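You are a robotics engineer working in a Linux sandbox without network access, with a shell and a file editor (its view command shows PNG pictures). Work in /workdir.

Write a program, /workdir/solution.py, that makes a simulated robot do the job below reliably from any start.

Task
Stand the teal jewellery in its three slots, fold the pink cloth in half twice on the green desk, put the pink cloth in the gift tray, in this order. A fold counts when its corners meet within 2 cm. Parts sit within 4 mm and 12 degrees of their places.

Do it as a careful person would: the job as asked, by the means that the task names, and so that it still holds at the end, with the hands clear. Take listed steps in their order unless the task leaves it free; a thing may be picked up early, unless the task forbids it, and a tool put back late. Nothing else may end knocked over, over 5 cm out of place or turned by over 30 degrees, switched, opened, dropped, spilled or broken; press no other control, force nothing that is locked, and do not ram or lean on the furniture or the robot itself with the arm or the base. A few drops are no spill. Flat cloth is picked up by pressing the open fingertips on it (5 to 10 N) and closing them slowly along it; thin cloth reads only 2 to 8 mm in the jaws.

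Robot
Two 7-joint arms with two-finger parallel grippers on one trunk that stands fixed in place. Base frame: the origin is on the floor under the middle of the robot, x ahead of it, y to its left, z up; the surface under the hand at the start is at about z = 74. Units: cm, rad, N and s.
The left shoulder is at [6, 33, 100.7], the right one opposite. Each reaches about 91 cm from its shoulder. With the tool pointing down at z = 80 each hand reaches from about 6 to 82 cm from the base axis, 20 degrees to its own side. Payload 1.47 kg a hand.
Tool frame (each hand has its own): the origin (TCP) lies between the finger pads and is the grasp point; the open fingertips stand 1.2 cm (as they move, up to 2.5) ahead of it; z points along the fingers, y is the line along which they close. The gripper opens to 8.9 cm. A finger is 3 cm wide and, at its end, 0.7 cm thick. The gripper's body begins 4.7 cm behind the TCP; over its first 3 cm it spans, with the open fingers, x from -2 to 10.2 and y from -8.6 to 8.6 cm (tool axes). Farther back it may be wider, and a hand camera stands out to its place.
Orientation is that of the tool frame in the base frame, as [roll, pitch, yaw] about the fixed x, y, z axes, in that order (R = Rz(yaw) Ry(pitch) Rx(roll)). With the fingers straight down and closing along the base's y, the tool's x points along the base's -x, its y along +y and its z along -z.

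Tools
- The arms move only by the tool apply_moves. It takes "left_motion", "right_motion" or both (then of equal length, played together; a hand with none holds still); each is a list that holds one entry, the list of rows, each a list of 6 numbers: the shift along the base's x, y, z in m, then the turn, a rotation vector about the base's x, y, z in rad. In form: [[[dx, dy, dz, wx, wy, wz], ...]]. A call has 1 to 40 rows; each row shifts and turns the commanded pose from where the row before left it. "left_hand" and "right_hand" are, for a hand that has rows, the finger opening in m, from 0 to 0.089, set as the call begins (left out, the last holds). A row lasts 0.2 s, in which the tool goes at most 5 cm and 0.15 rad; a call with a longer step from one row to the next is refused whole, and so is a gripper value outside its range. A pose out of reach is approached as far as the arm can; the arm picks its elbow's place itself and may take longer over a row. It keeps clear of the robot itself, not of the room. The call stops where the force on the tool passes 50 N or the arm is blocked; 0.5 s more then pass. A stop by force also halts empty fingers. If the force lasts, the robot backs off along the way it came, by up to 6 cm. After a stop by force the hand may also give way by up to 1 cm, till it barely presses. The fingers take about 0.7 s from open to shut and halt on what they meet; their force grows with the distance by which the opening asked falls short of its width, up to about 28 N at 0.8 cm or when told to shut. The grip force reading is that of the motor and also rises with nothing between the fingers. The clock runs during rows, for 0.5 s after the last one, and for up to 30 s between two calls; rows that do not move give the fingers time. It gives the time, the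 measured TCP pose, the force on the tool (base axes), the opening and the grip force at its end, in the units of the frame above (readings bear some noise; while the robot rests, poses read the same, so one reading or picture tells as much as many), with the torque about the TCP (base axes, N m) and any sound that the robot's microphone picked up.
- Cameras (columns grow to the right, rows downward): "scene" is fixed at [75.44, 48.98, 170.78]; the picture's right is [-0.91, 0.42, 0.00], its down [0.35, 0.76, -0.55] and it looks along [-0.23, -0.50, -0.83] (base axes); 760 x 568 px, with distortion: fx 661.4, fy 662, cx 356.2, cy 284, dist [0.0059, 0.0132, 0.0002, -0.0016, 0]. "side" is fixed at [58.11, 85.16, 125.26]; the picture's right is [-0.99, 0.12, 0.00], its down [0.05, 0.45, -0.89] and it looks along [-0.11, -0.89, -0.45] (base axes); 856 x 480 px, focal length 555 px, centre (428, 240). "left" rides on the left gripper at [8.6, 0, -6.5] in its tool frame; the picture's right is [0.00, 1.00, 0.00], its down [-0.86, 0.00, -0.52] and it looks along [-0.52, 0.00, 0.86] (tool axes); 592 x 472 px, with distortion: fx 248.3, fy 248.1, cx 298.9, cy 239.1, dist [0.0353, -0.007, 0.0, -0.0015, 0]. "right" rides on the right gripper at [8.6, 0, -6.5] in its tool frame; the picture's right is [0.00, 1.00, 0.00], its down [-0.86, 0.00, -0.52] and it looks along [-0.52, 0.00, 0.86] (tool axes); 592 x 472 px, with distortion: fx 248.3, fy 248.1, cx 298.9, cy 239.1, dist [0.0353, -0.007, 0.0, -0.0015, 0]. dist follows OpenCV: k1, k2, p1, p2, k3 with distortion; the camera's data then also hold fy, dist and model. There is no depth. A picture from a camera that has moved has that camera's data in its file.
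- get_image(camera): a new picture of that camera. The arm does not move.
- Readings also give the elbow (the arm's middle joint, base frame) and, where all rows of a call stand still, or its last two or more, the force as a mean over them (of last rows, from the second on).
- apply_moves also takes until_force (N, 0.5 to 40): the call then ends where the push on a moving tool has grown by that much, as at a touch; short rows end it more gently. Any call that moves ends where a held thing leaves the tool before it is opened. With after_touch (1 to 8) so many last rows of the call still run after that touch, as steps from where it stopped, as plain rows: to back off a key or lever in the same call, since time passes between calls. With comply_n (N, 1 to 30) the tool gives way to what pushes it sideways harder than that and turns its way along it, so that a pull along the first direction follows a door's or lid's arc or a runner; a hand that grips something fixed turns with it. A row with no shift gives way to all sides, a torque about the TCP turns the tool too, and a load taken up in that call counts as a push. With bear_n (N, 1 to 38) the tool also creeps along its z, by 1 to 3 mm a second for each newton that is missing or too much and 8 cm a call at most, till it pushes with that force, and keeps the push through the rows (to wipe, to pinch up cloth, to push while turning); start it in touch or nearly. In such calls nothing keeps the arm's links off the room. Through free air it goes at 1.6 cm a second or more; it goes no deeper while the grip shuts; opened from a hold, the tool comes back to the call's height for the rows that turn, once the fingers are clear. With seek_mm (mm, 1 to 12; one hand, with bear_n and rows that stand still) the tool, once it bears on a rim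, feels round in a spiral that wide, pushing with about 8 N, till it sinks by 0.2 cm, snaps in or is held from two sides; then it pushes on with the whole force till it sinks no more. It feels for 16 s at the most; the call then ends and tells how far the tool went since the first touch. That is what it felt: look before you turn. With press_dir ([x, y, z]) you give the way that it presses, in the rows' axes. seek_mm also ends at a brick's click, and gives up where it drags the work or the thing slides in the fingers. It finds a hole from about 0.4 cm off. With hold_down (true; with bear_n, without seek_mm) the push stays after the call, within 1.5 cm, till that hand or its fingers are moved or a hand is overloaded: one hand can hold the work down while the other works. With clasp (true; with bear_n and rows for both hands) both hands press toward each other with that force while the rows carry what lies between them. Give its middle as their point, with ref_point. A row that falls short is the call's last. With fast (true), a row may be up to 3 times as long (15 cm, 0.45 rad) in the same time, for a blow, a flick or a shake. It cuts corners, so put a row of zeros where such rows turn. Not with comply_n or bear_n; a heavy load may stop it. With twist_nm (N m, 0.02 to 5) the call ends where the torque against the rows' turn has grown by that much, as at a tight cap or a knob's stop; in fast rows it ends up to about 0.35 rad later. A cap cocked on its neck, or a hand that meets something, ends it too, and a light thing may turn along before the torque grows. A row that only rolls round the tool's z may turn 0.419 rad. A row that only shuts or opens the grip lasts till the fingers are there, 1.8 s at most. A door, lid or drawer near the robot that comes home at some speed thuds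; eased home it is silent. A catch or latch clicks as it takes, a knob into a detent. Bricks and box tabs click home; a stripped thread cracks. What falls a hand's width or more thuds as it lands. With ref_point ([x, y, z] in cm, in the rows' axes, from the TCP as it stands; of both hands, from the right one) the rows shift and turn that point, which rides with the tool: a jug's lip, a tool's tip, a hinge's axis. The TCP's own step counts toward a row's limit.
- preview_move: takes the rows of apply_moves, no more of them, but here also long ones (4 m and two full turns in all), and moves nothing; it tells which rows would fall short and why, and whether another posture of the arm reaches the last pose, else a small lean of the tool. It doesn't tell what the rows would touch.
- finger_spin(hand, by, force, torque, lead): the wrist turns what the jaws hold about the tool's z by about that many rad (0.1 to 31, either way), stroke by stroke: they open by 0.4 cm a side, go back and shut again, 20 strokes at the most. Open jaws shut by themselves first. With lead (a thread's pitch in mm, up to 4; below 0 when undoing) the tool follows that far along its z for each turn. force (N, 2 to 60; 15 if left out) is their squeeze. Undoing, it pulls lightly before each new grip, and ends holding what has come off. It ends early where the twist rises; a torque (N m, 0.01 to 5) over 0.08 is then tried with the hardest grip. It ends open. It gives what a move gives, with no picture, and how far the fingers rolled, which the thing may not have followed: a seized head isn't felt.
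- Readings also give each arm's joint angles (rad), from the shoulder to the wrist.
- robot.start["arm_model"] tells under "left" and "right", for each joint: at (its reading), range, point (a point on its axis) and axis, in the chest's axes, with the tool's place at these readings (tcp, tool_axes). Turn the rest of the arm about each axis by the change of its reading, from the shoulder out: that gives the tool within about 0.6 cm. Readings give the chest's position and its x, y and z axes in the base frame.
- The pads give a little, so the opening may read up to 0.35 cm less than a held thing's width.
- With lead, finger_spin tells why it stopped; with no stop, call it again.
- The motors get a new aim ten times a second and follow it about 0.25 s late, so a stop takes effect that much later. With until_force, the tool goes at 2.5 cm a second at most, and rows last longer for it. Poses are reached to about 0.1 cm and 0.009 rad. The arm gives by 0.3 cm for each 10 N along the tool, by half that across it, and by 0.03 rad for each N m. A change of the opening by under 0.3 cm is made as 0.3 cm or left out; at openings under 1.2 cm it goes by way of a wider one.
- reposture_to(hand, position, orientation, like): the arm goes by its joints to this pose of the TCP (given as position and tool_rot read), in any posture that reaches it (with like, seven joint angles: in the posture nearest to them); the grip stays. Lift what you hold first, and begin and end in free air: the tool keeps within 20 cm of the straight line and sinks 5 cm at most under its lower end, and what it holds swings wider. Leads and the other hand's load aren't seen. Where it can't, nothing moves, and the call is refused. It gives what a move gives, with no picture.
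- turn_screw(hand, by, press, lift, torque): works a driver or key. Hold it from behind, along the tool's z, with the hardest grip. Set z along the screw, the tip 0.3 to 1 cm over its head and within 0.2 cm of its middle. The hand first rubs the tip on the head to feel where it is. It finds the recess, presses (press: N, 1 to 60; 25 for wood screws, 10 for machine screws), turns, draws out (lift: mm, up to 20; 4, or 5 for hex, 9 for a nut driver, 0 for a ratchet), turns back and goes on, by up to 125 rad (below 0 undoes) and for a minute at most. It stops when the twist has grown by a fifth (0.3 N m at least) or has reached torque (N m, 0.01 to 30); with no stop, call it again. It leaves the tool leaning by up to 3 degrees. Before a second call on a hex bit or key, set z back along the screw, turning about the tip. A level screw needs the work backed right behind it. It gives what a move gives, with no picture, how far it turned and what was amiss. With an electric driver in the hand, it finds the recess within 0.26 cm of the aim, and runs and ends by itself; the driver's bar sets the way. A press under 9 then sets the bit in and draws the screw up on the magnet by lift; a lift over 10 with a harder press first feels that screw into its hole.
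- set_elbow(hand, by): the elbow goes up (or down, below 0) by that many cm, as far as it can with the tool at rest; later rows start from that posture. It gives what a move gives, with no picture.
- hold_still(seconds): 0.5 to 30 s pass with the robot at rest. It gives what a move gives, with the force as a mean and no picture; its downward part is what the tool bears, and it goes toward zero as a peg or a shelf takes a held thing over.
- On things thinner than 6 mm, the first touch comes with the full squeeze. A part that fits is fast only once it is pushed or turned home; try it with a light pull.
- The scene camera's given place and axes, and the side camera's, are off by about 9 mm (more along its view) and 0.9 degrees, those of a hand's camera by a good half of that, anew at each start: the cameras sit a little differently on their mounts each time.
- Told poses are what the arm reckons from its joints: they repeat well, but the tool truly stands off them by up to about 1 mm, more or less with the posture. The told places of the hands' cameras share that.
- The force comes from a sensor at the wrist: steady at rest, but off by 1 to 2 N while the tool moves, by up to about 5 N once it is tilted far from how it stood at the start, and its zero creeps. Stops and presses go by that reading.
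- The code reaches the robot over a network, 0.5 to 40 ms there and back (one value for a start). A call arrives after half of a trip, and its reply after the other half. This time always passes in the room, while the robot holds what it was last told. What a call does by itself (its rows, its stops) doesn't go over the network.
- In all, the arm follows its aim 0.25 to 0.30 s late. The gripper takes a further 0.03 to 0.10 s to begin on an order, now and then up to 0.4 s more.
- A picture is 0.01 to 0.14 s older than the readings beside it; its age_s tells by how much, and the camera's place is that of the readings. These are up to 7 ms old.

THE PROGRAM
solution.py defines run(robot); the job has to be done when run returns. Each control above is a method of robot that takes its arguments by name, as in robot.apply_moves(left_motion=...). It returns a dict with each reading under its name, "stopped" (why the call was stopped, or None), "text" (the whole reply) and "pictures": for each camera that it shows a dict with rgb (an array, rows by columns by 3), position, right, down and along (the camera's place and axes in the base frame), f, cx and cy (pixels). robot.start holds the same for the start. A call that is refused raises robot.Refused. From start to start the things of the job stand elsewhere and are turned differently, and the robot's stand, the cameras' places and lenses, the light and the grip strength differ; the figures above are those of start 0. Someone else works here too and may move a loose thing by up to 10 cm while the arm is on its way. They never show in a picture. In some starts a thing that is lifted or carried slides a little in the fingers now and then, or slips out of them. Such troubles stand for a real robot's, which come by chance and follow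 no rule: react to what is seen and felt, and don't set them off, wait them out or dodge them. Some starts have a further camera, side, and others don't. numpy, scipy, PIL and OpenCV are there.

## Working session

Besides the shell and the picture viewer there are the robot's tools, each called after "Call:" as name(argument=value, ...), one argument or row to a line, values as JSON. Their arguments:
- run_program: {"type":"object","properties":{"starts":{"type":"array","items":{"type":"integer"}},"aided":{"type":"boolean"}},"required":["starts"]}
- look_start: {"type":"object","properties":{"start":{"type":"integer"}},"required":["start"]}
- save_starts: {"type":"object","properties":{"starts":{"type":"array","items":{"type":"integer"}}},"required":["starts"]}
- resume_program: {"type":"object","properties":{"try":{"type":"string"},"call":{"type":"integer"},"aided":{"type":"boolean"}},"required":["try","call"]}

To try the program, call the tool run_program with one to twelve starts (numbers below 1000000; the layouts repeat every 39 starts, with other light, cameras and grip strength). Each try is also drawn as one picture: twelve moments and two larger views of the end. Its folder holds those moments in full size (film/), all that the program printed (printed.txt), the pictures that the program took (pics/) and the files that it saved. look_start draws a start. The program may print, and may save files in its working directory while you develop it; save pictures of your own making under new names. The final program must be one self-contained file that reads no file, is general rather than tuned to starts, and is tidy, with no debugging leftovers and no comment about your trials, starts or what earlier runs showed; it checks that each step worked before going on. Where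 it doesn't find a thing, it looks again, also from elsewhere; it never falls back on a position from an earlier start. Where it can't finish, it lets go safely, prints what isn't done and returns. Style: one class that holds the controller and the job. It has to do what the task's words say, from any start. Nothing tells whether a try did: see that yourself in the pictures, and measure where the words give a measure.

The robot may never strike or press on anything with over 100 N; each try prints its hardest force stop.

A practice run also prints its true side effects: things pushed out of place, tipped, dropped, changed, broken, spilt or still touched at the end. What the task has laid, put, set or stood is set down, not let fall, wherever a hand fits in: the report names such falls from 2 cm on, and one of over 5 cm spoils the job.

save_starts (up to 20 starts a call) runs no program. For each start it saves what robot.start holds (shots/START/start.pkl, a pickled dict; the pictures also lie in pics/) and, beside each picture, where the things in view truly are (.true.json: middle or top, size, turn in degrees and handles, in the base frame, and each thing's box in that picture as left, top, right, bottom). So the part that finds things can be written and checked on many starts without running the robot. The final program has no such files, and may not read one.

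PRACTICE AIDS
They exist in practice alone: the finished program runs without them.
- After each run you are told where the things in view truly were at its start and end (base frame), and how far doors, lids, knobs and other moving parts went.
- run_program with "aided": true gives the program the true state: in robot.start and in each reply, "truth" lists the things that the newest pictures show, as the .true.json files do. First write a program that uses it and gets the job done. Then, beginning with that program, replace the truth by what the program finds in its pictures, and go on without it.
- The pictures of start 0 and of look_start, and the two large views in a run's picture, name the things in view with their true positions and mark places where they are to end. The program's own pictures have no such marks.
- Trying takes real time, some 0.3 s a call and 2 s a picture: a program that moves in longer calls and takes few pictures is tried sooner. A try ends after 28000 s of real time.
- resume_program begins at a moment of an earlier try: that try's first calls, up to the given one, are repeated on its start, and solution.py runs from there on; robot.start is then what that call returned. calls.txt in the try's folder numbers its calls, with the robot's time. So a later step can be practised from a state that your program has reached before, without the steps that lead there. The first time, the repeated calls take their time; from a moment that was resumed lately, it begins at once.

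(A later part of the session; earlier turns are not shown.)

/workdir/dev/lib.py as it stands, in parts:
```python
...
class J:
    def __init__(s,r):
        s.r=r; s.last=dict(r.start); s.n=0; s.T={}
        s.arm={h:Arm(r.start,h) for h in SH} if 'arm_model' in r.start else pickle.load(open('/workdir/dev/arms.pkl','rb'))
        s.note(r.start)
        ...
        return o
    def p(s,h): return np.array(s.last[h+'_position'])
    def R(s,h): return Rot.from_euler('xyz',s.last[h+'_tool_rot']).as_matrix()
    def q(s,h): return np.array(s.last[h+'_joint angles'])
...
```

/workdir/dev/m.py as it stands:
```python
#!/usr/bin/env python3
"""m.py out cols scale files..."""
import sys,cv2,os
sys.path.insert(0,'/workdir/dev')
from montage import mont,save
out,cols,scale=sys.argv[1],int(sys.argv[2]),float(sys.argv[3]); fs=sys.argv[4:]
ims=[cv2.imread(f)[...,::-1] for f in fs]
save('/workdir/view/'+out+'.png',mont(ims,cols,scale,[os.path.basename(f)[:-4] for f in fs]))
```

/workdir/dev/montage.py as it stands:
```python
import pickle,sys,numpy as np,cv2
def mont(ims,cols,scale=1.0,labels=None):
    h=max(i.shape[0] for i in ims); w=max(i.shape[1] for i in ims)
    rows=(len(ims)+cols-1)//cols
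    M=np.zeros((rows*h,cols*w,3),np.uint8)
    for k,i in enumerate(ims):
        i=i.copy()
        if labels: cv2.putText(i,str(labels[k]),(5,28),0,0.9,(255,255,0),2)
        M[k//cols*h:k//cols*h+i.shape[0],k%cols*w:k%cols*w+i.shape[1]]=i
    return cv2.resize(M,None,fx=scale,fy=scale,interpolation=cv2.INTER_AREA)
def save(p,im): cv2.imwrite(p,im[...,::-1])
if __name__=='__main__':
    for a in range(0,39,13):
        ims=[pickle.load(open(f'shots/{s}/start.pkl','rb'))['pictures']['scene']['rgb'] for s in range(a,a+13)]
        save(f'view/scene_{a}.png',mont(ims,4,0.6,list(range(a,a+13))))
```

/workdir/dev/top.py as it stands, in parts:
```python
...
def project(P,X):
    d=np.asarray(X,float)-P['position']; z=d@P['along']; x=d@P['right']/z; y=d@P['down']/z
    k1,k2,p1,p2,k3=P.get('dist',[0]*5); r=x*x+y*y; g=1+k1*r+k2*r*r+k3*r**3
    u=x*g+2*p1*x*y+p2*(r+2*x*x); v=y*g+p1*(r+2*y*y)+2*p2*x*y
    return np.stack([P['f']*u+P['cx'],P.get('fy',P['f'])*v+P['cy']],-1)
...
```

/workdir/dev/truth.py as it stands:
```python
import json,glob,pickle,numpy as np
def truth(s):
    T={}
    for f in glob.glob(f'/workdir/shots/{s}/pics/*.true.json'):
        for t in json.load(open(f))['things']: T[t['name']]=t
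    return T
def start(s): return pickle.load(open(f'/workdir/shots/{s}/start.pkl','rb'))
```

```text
   pic 2 right [[76.3, 13.1, 74.1], [67.9, 20.2, 74.1], [75.6, 34.0, 74.1], [73.7, 31.6, 77.1]] 0.22
   pic 3 right [[76.3, 13.1, 74.1], [67.9, 20.2, 74.1], [75.6, 34.0, 74.1], [73.7, 31.6, 77.1]] 0.22
_tray [ 69.77 -17.01  99.31] 5 [ 69.82 -17.01  99.39] [ 0.33  0.61 -0.13  1.14  0.07  1.31 -0.03] None
   pic 4 right [[76.3, 13.1, 74.1], [67.9, 20.2, 74.1], [75.6, 34.0, 74.1], [73.7, 31.6, 77.1]] 0.22
_tray [68.11 -6.88 93.4 ] 0 [68.11 -6.96 93.22] [ 0.3   0.81  0.19  0.98 -0.14  1.37 -1.51] None
   pic 5 right [[76.3, 13.1, 74.1], [67.9, 20.2, 74.1], [75.6, 34.0, 74.1], [73.7, 31.6, 77.1]] 0.22
_tray [68.11 -6.88 84.4 ] 0 [68.15 -6.79 84.46] [ 0.47  0.85 -0.11  1.15  0.09  1.15 -0.04] None
   pic 6 right [[76.3, 13.1, 74.1], [67.9, 20.2, 74.1], [75.6, 34.0, 74.1], [73.7, 31.6, 77.1]] 0.22
_tray [68.11 -6.88 89.4 ] 0 [68.13 -7.01 89.35] [ 0.61  0.83 -0.38  1.09  0.28  1.27  1.44] None
   pic 7 right [[76.3, 13.1, 74.1], [67.9, 20.2, 74.1], [75.6, 34.0, 74.1], [73.7, 31.6, 77.1]] 0.22
_rest [55.73 16.64 90.76] 10 [55.66 16.74 90.74] [ 0.84  0.75 -0.08  1.18  0.05  1.04  0.33] None
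   pic 8 left [[76.3, 13.1, 74.1], [67.9, 20.2, 74.1], [75.6, 34.0, 74.1], [73.7, 31.6, 77.1]] 0.22
_rest [57.7 18.6 99. ] 0 [57.72 18.75 99.05] [ 0.56  0.22 -0.32  1.71  0.07  1.22 -0.05] None
   pic 9 left [[76.3, 13.1, 74.1], [67.9, 20.2, 74.1], [75.6, 34.0, 74.1], [73.7, 31.6, 77.1]] 0.22
_rest [57.7 18.6 89. ] 0 [57.71 18.41 88.98] [ 0.73  0.34 -0.51  1.88  0.2   0.97  1.44] None
   pic 10 left [[76.3, 13.1, 74.1], [67.9, 20.2, 74.1], [75.6, 34.0, 74.1], [73.7, 31.6, 77.1]] 0.22
_rest [57.7 18.6 93. ] 0 [57.73 18.66 92.93] [ 0.39  0.26 -0.13  1.83  0.04  1.05 -1.25] None
real 66.72537732124329

start 38: the program ran to its end; ended at 40 s after 22 calls; force stops 0; side effects: none; picture: runs/022_start38/film.png
truly, at the start (base frame, cm): blue gift tray middle [49.5, -44.7, 75.4], turned 74.0 degrees; teal resin bangle middle [33.4, 5.0, 78.2], turned 97.0 degrees; teal resin ring middle [34.3, -2.4, 76.5], turned 97.0 degrees; teal resin pendant middle [34.9, -7.7, 76.7], turned 97.0 degrees; pink cloth middle [56.4, 4.6, 75.6], its own corners [[62.4, -6.9, 74.1], [55.1, -1.4, 74.1], [52.9, 17.6, 74.1], [55.1, 14.3, 75.3]], 24% lying open; green desk top [49.9, -16.2, 74.0], turned -90.0 degrees; gift tray top [53.1, -45.7, 74.4], turned 74.0 degrees; jewellery rest middle [34.0, -0.2, 75.0], turned -83.0 degrees
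truly, at the end (base frame, cm): blue gift tray middle [49.5, -44.7, 75.4], turned 74.0 degrees; teal resin bangle middle [33.4, 5.0, 78.2], turned 97.0 degrees; teal resin ring middle [34.3, -2.4, 76.5], turned 97.0 degrees; teal resin pendant middle [34.9, -7.7, 76.7], turned 97.0 degrees; pink cloth middle [56.4, 4.6, 75.6], its own corners [[62.4, -6.9, 74.1], [55.1, -1.4, 74.1], [52.9, 17.6, 74.1], [55.1, 14.3, 75.3]], 24% lying open; green desk top [49.9, -16.2, 74.0], turned -90.0 degrees; gift tray top [53.1, -45.7, 74.4], turned 74.0 degrees; jewellery rest middle [34.0, -0.2, 75.0], turned -83.0 degrees
left [ 36.  22. 103.] [ 0.43 -0.84  0.01  2.64 -0.16  1.02  0.5 ] 4.1
   pic 1 left [[62.4, -6.9, 74.1], [55.1, -1.4, 74.1], [52.9, 17.6, 74.1], [55.1, 14.3, 75.3]] 0.24
right [ 36. -22. 103.] [ 0.43 -0.83  0.01  2.63 -0.17  1.03  0.5 ] 7.3
   pic 2 right [[62.4, -6.9, 74.1], [55.1, -1.4, 74.1], [52.9, 17.6, 74.1], [55.1, 14.3, 75.3]] 0.24
   pic 3 right [[62.4, -6.9, 74.1], [55.1, -1.4, 74.1], [52.9, 17.6, 74.1], [55.1, 14.3, 75.3]] 0.24
_tray [ 49.5 -44.7  99.4] 0 [ 49.5  -44.78  99.36] [ 0.26 -0.09 -0.51  2.05 -0.04  1.17  0.03] None
   pic 4 right [[62.4, -6.9, 74.1], [55.1, -1.4, 74.1], [52.9, 17.6, 74.1], [55.1, 14.3, 75.3]] 0.24
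_tray [ 39.6  -41.86  93.4 ] 0 [ 39.61 -41.83  93.43] [ 0.41 -0.47 -0.62  2.5  -0.3   1.05 -1.31] None
   pic 5 right [[62.4, -6.9, 74.1], [55.1, -1.4, 74.1], [52.9, 17.6, 74.1], [55.1, 14.3, 75.3]] 0.24
_tray [ 39.6  -41.86  84.4 ] 0 [ 39.66 -41.82  84.48] [ 0.15 -0.22 -0.42  2.64 -0.14  0.71  0.11] None
   pic 6 right [[62.4, -6.9, 74.1], [55.1, -1.4, 74.1], [52.9, 17.6, 74.1], [55.1, 14.3, 75.3]] 0.24
_tray [ 39.6  -41.86  89.4 ] 0 [ 39.62 -41.85  89.42] [-0.04 -0.32 -0.21  2.58 -0.09  0.87  1.65] None
   pic 7 right [[62.4, -6.9, 74.1], [55.1, -1.4, 74.1], [52.9, 17.6, 74.1], [55.1, 14.3, 75.3]] 0.24
_rest [34.  -0.2 91. ] 0 [33.87 -0.16 90.91] [ 0.69 -0.06  0.17  2.28  0.01  0.92  0.35] None
   pic 8 left [[62.4, -6.9, 74.1], [55.1, -1.4, 74.1], [52.9, 17.6, 74.1], [55.1, 14.3, 75.3]] 0.24
_rest [34.  -0.2 99. ] 0 [34.09 -0.11 99.01] [ 0.79 -0.13  0.07  2.12  0.01  1.15 -0.01] None
   pic 9 left [[62.4, -6.9, 74.1], [55.1, -1.4, 74.1], [52.9, 17.6, 74.1], [55.1, 14.3, 75.3]] 0.24
_rest [34.  -0.2 89. ] 0 [33.89 -0.3  88.97] [ 0.71 -0.01  0.16  2.29  0.    0.87  1.57] None
   pic 10 left [[62.4, -6.9, 74.1], [55.1, -1.4, 74.1], [52.9, 17.6, 74.1], [55.1, 14.3, 75.3]] 0.24
_rest [34.  -0.2 93. ] 0 [34.04 -0.3  92.91] [ 0.73 -0.07  0.13  2.24  0.01  0.98 -1.23] None
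real 64.61014938354492
```

```bash
cd /workdir; ls runs | tail -13; grep real runs/0[23]*/printed.txt
```

```text
021_start0
022_start1
022_start11
022_start14
022_start18
022_start22
022_start24
022_start25
022_start28
022_start3
022_start35
022_start38
022_start9
runs/022_start1/printed.txt:real 65.92513513565063
runs/022_start11/printed.txt:real 75.89394903182983
runs/022_start14/printed.txt:real 74.8792679309845
runs/022_start18/printed.txt:real 75.97069048881531
runs/022_start22/printed.txt:real 73.51963806152344
runs/022_start24/printed.txt:real 64.71329498291016
runs/022_start25/printed.txt:real 75.32400107383728
runs/022_start28/printed.txt:real 67.11451649665833
runs/022_start3/printed.txt:real 69.89588665962219
runs/022_start35/printed.txt:real 66.72537732124329
runs/022_start38/printed.txt:real 64.61014938354492
runs/022_start9/printed.txt:real 68.93906021118164
```

```bash
cd /workdir/runs; python3 - <<'E'
import sys,pickle,numpy as np,cv2
sys.path.insert(0,'/workdir/dev')
from lib import *
from top import project
from montage import *
def sideview(f,h,axis):
    P=pickle.load(open(f,'rb')); st=P['state']; p=np.array(st[h+'_position']); R=Rot.from_euler('xyz',st[h+'_tool_rot']).as_matrix()
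    g=np.arange(-20,20,0.06); z=np.arange(-35,6,0.06)
    X=p+g[None,:,None]*R[:,axis]+z[:,None,None]*R[:,2]
    uv=project(P,X).astype(np.float32); im=cv2.remap(P['rgb'],uv[...,0],uv[...,1],cv2.INTER_CUBIC)
    for a in range(-20,20,5):
        cv2.line(im,(int((a+20)/.06),0),(int((a+20)/.06),999),(255,0,0),1); cv2.putText(im,str(a),(int((a+20)/.06),15),0,0.5,(255,0,0),1)
    for a in range(-35,6,5):
        cv2.line(im,(0,int((a+35)/.06)),(999,int((a+35)/.06)),(255,0,0),1); cv2.putText(im,str(a),(0,int((a+35)/.06)),0,0.5,(255,0,0),1)
    return im
ims=[sideview('020_start0/p04_side.pkl','right',0),sideview('020_start0/p06_side.pkl','right',1),sideview('020_start0/p11_side.pkl','right',1)]
save('/workdir/view/a.png',mont(ims,3,0.95))
E
cd /workdir; python3 dev/m.py b 2 1 shots/11/pics/000_side.png shots/28/pics/000_side.png shots/11/pics/000_right.png runs/022_start11/p02_right_over.png
```

```text
(no output)
```

View /workdir/view/a.png

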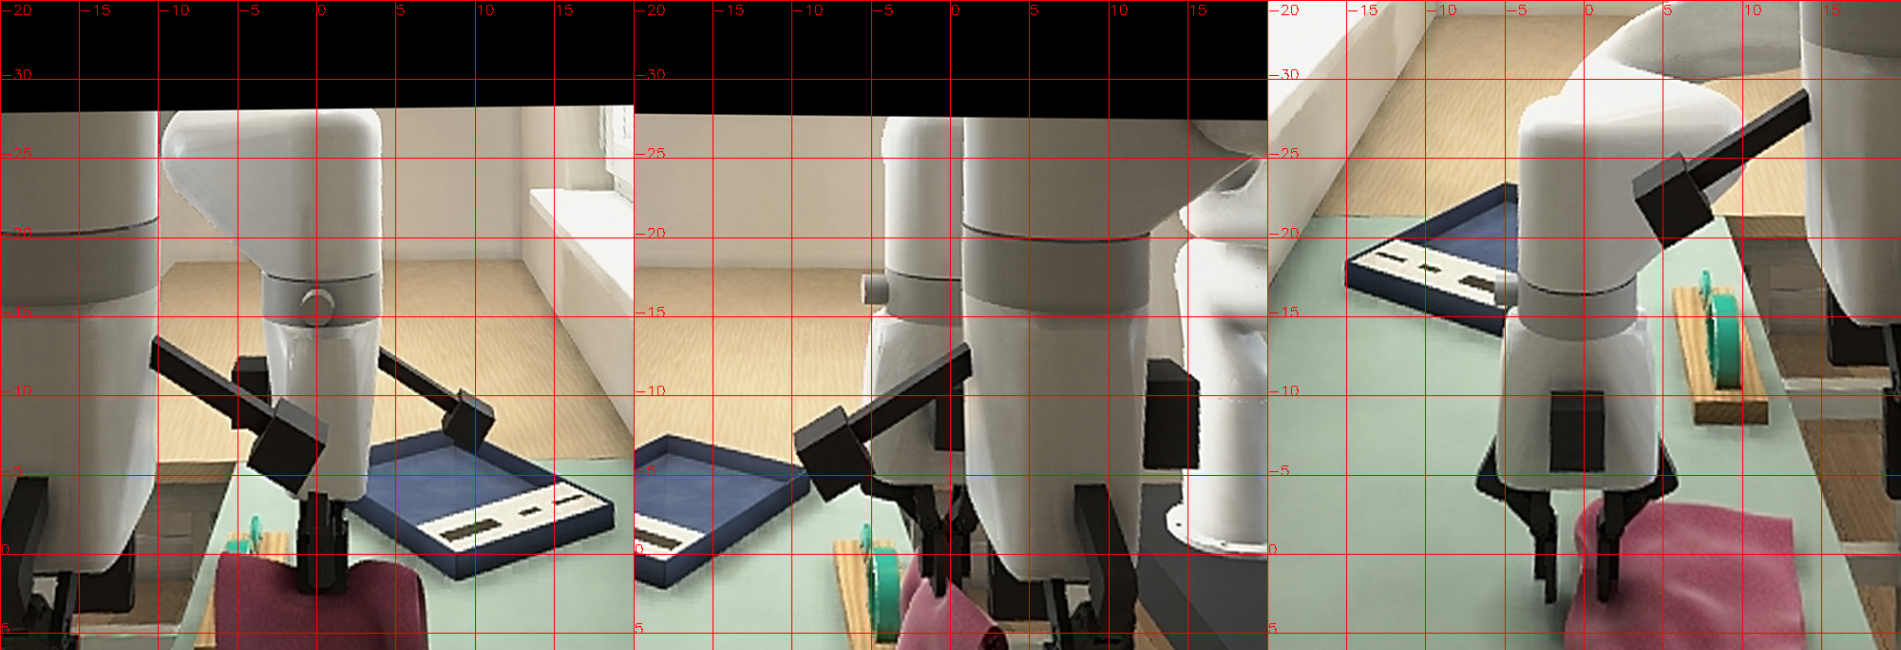

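View /workdir/view/b.png

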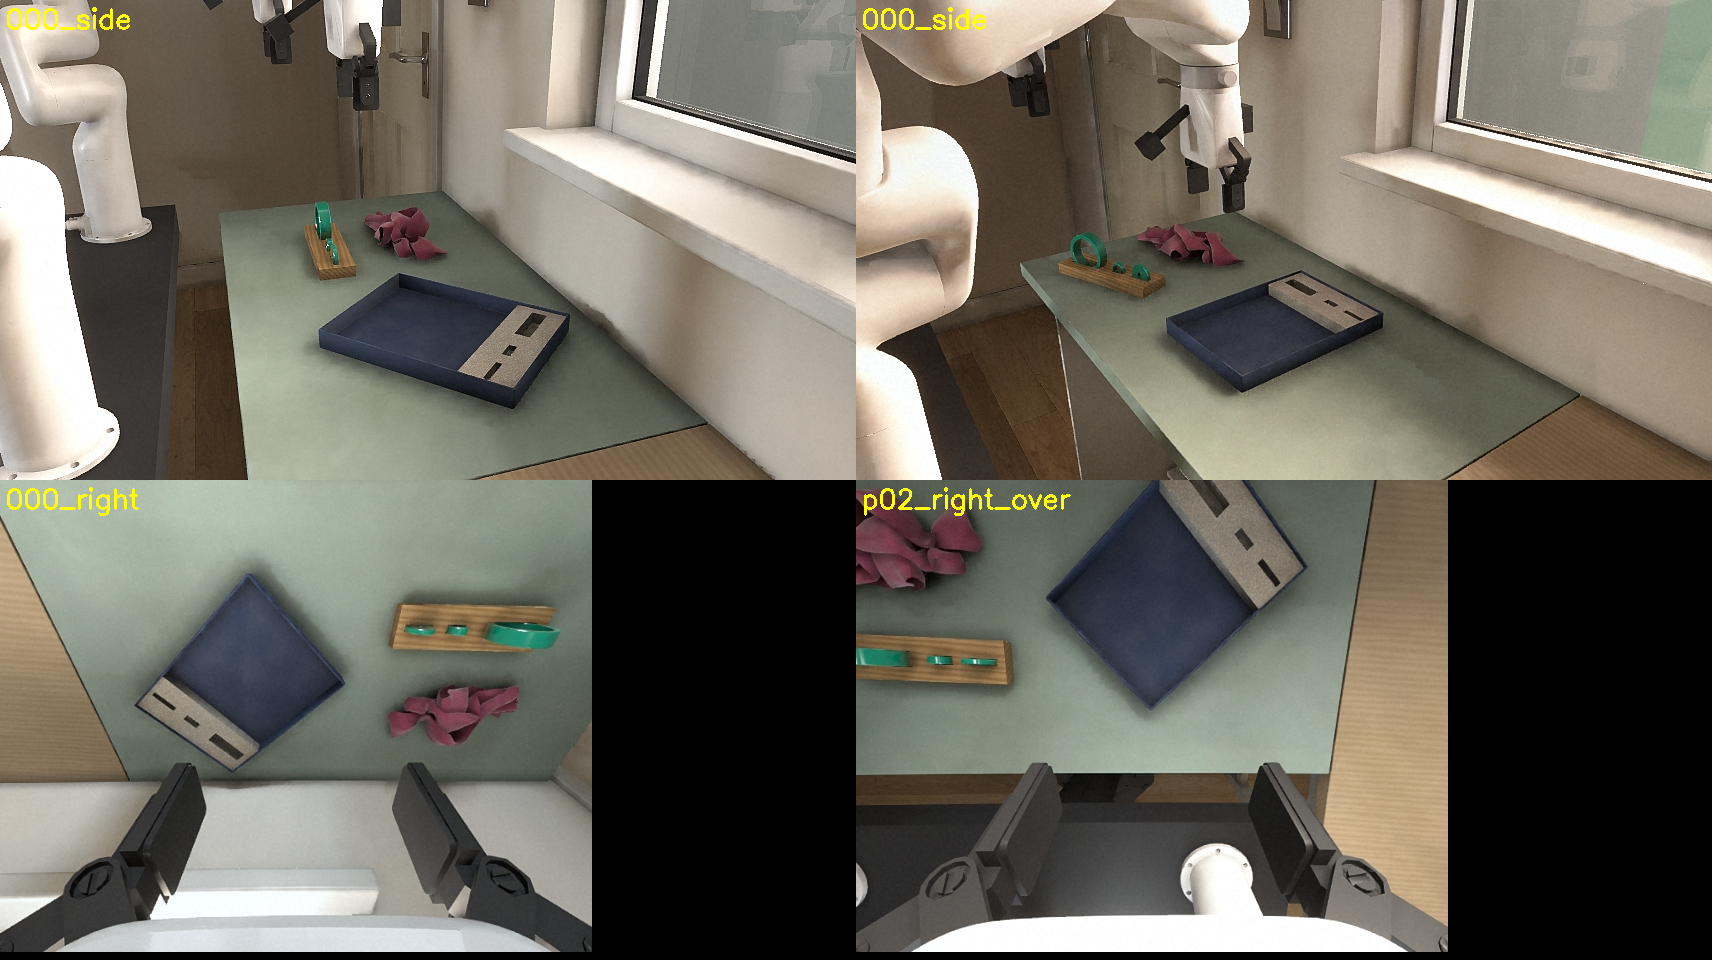

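```bash
cd /workdir; python3 - <<'E'
import sys; sys.path.insert(0,'dev')
from truth import *
from top import project
from scipy.optimize import least_squares
from montage import *
np.set_printoptions(precision=2,suppress=True)
def tri(obs):
    def f(X):
        r=[]
        for s,c,uv in obs:
            d=truth(s)['green desk']['top']; r+=list(project(start(s)['pictures'][c],X+[d[0]-24,d[1],0])-uv)
        return r
    o=least_squares(f,[42,0,95.]); return o.x,o.fun
print(tri([(11,'side',(504,130)),(28,'side',(483,154)),(0,'side',(199,151)),(11,'right',(376,390))]))
print(tri([(11,'side',(505,147)),(28,'side',(485,171)),(0,'side',(197,164)),(11,'right',(372,404))]))
print(tri([(11,'side',(441,190)),(28,'side',(380,214)),(11,'right',(549,300))]))
print(tri([(11,'side',(705,426)),(28,'side',(723,395)),(11,'right',(130,300))]))
ims=[]
for s in (0,11,28,5,16,30):
    P=start(s)['pictures']['side']; d=truth(s)['green desk']['top']; im=P['rgb'].copy()
    for z in (93.5,97):
        uv=project(P,[[d[0]-24+43,d[1]+y,z] for y in np.arange(-44,4,2)])
        for u in uv: cv2.circle(im,tuple(map(int,u)),2,(255,0,0),-1)
    ims.append(im)
save('view/a.png',mont(ims,3,0.75))
E
```

```text
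(array([42.77,  0.72, 96.74]), array([-2.15,  8.79,  0.17,  6.66,  6.  ,  5.49,  1.62, 14.39]))
(array([43.89,  0.74, 95.58]), array([ 3.03, -1.5 ,  2.96, -4.85,  2.11, -0.36,  1.9 , -4.98]))
(array([47.58, 42.98, 74.03]), array([-0.99,  4.41,  0.  , -4.51, -0.25,  0.42]))
(array([ 47.95, -44.69,  73.91]), array([ 0.02,  0.64, -0.36, -0.54, -0.16,  0.4 ]))
```

View /workdir/view/a.png

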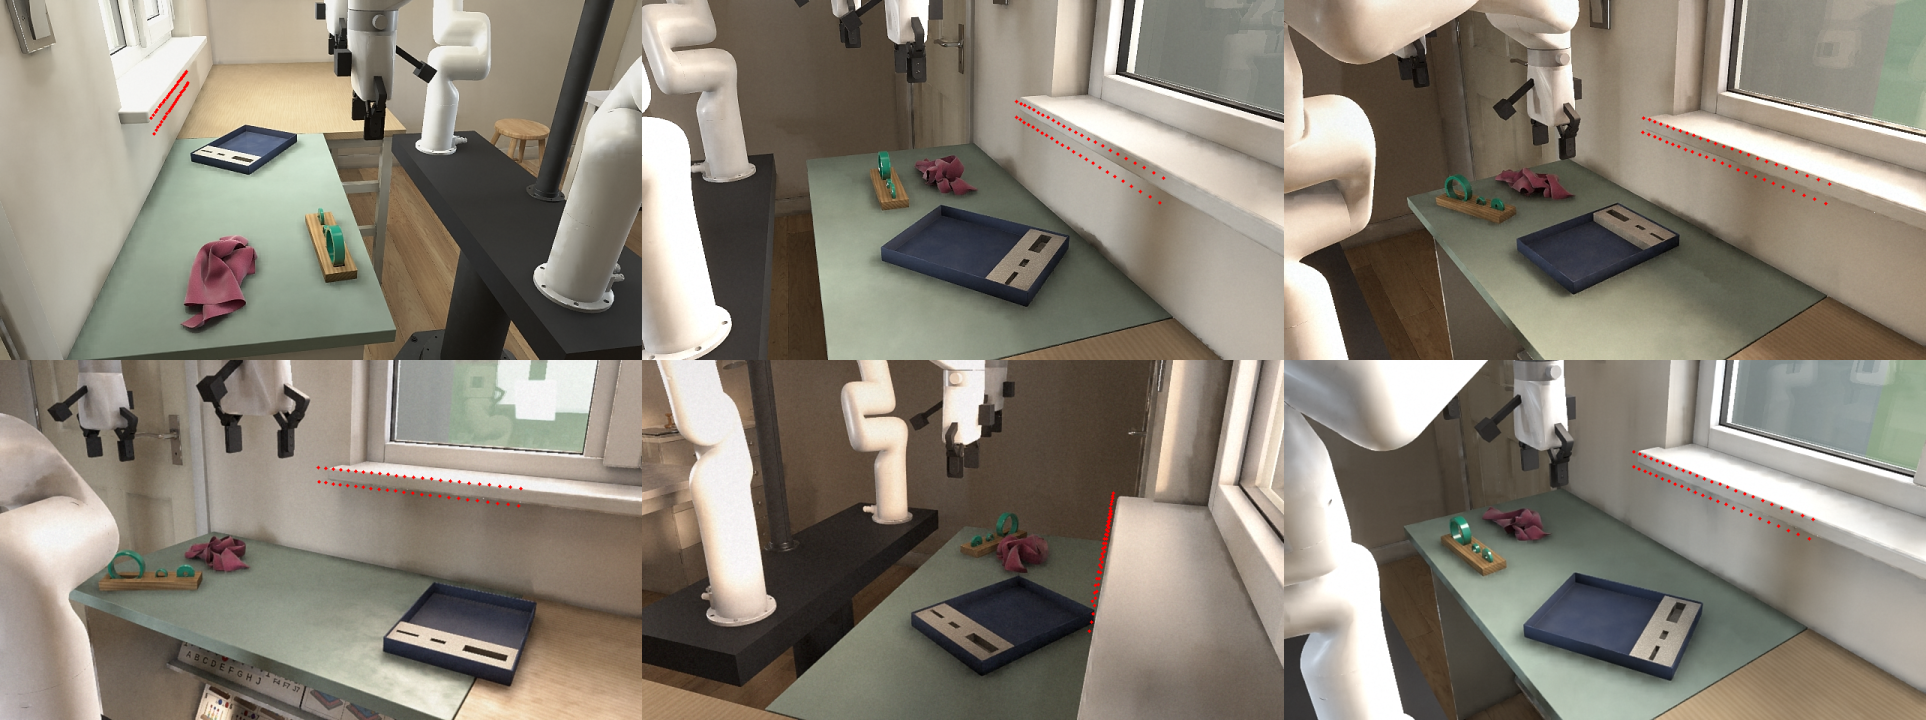

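```bash
cd /workdir/runs; python3 ../dev/m.py a 3 1 022_start1/p05_right_tray.png 022_start25/p04_right_tray.png 022_start38/p06_right_tray.png 022_start25/p07_right_rest.png 022_start9/p09_left_rest.png 022_start24/p03_right_tray.png
```

```text
(no output)
```

View /workdir/view/a.png

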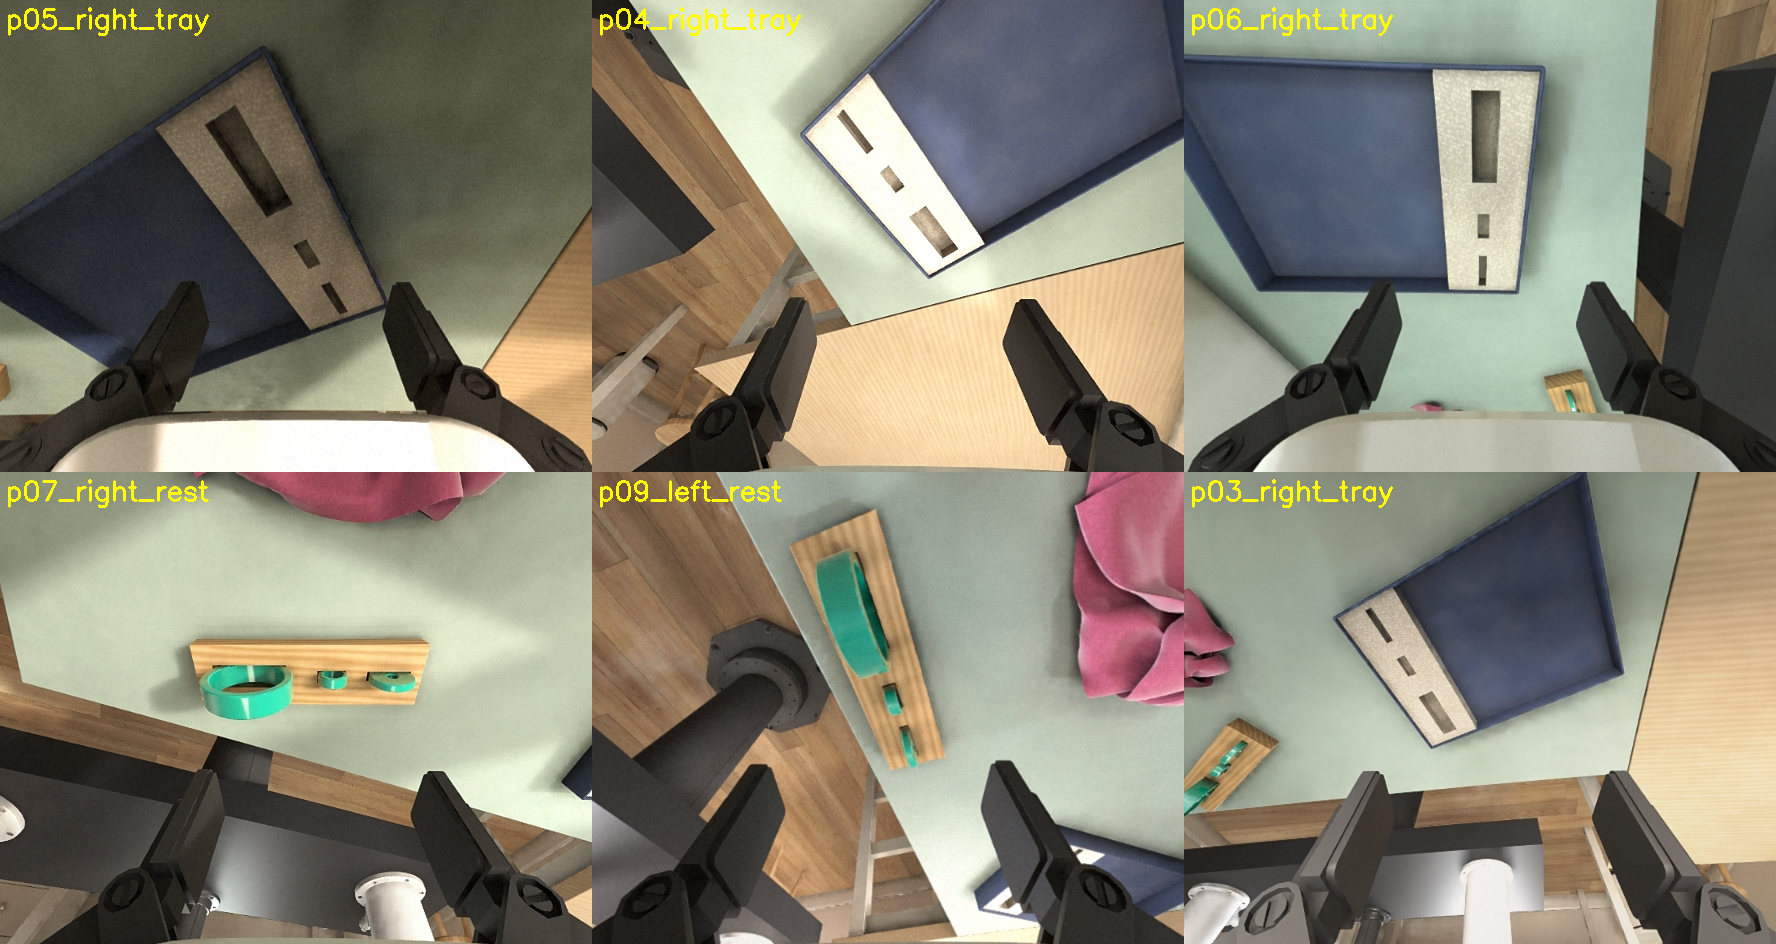

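```bash
cd /workdir; python3 - <<'E'
import sys; sys.path.insert(0,'dev')
from truth import *
from top import project
from montage import *
import collections,glob
print(collections.Counter((h,P.get('model'),round(P['f']/10)*10,P['rgb'].shape) for s in range(40) for h,P in start(s)['pictures'].items() if h in('left','right')))
print(np.ptp([start(s)['pictures']['left']['dist'] for s in range(40)],axis=0),np.ptp([start(s)['pictures']['left']['f'] for s in range(40)]))
ims=[]
for f in ['022_start38/p06','022_start1/p05','022_start25/p04','022_start24/p04','022_start9/p04','022_start3/p06']:
    P=pickle.load(open(glob.glob('runs/'+f+'*.pkl')[0],'rb')); t=P['truth']['blue gift tray']; a=np.radians(t['yaw'])
    gx=np.arange(-11.5,11.5,0.025); gy=np.arange(15,5,-0.025)
    X=np.array([*t['centre'][:2],76.5])+gx[None,:,None]*[np.cos(a),np.sin(a),0]+gy[:,None,None]*[-np.sin(a),np.cos(a),0]
    uv=project(P,X).astype(np.float32); im=cv2.remap(P['rgb'],uv[...,0],uv[...,1],cv2.INTER_CUBIC)
    for x in range(-10,11,2): cv2.line(im,(int((x+11.5)*40),0),(int((x+11.5)*40),20),(255,0,0),1); cv2.putText(im,str(x),(int((x+11.5)*40),35),0,0.5,(255,0,0))
    for y in range(6,15): cv2.line(im,(0,(15-y)*40),(20,(15-y)*40),(255,0,0),1); cv2.putText(im,str(y),(20,(15-y)*40),0,0.5,(255,0,0))
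    ims.append(im)
save('view/a.png',mont(ims,2,1))
E
```

```text
Counter({('right', 'radial', 250, (472, 592, 3)): 40, ('left', 'radial', 250, (472, 592, 3)): 40})
[0. 0. 0. 0. 0.] 0.0
```

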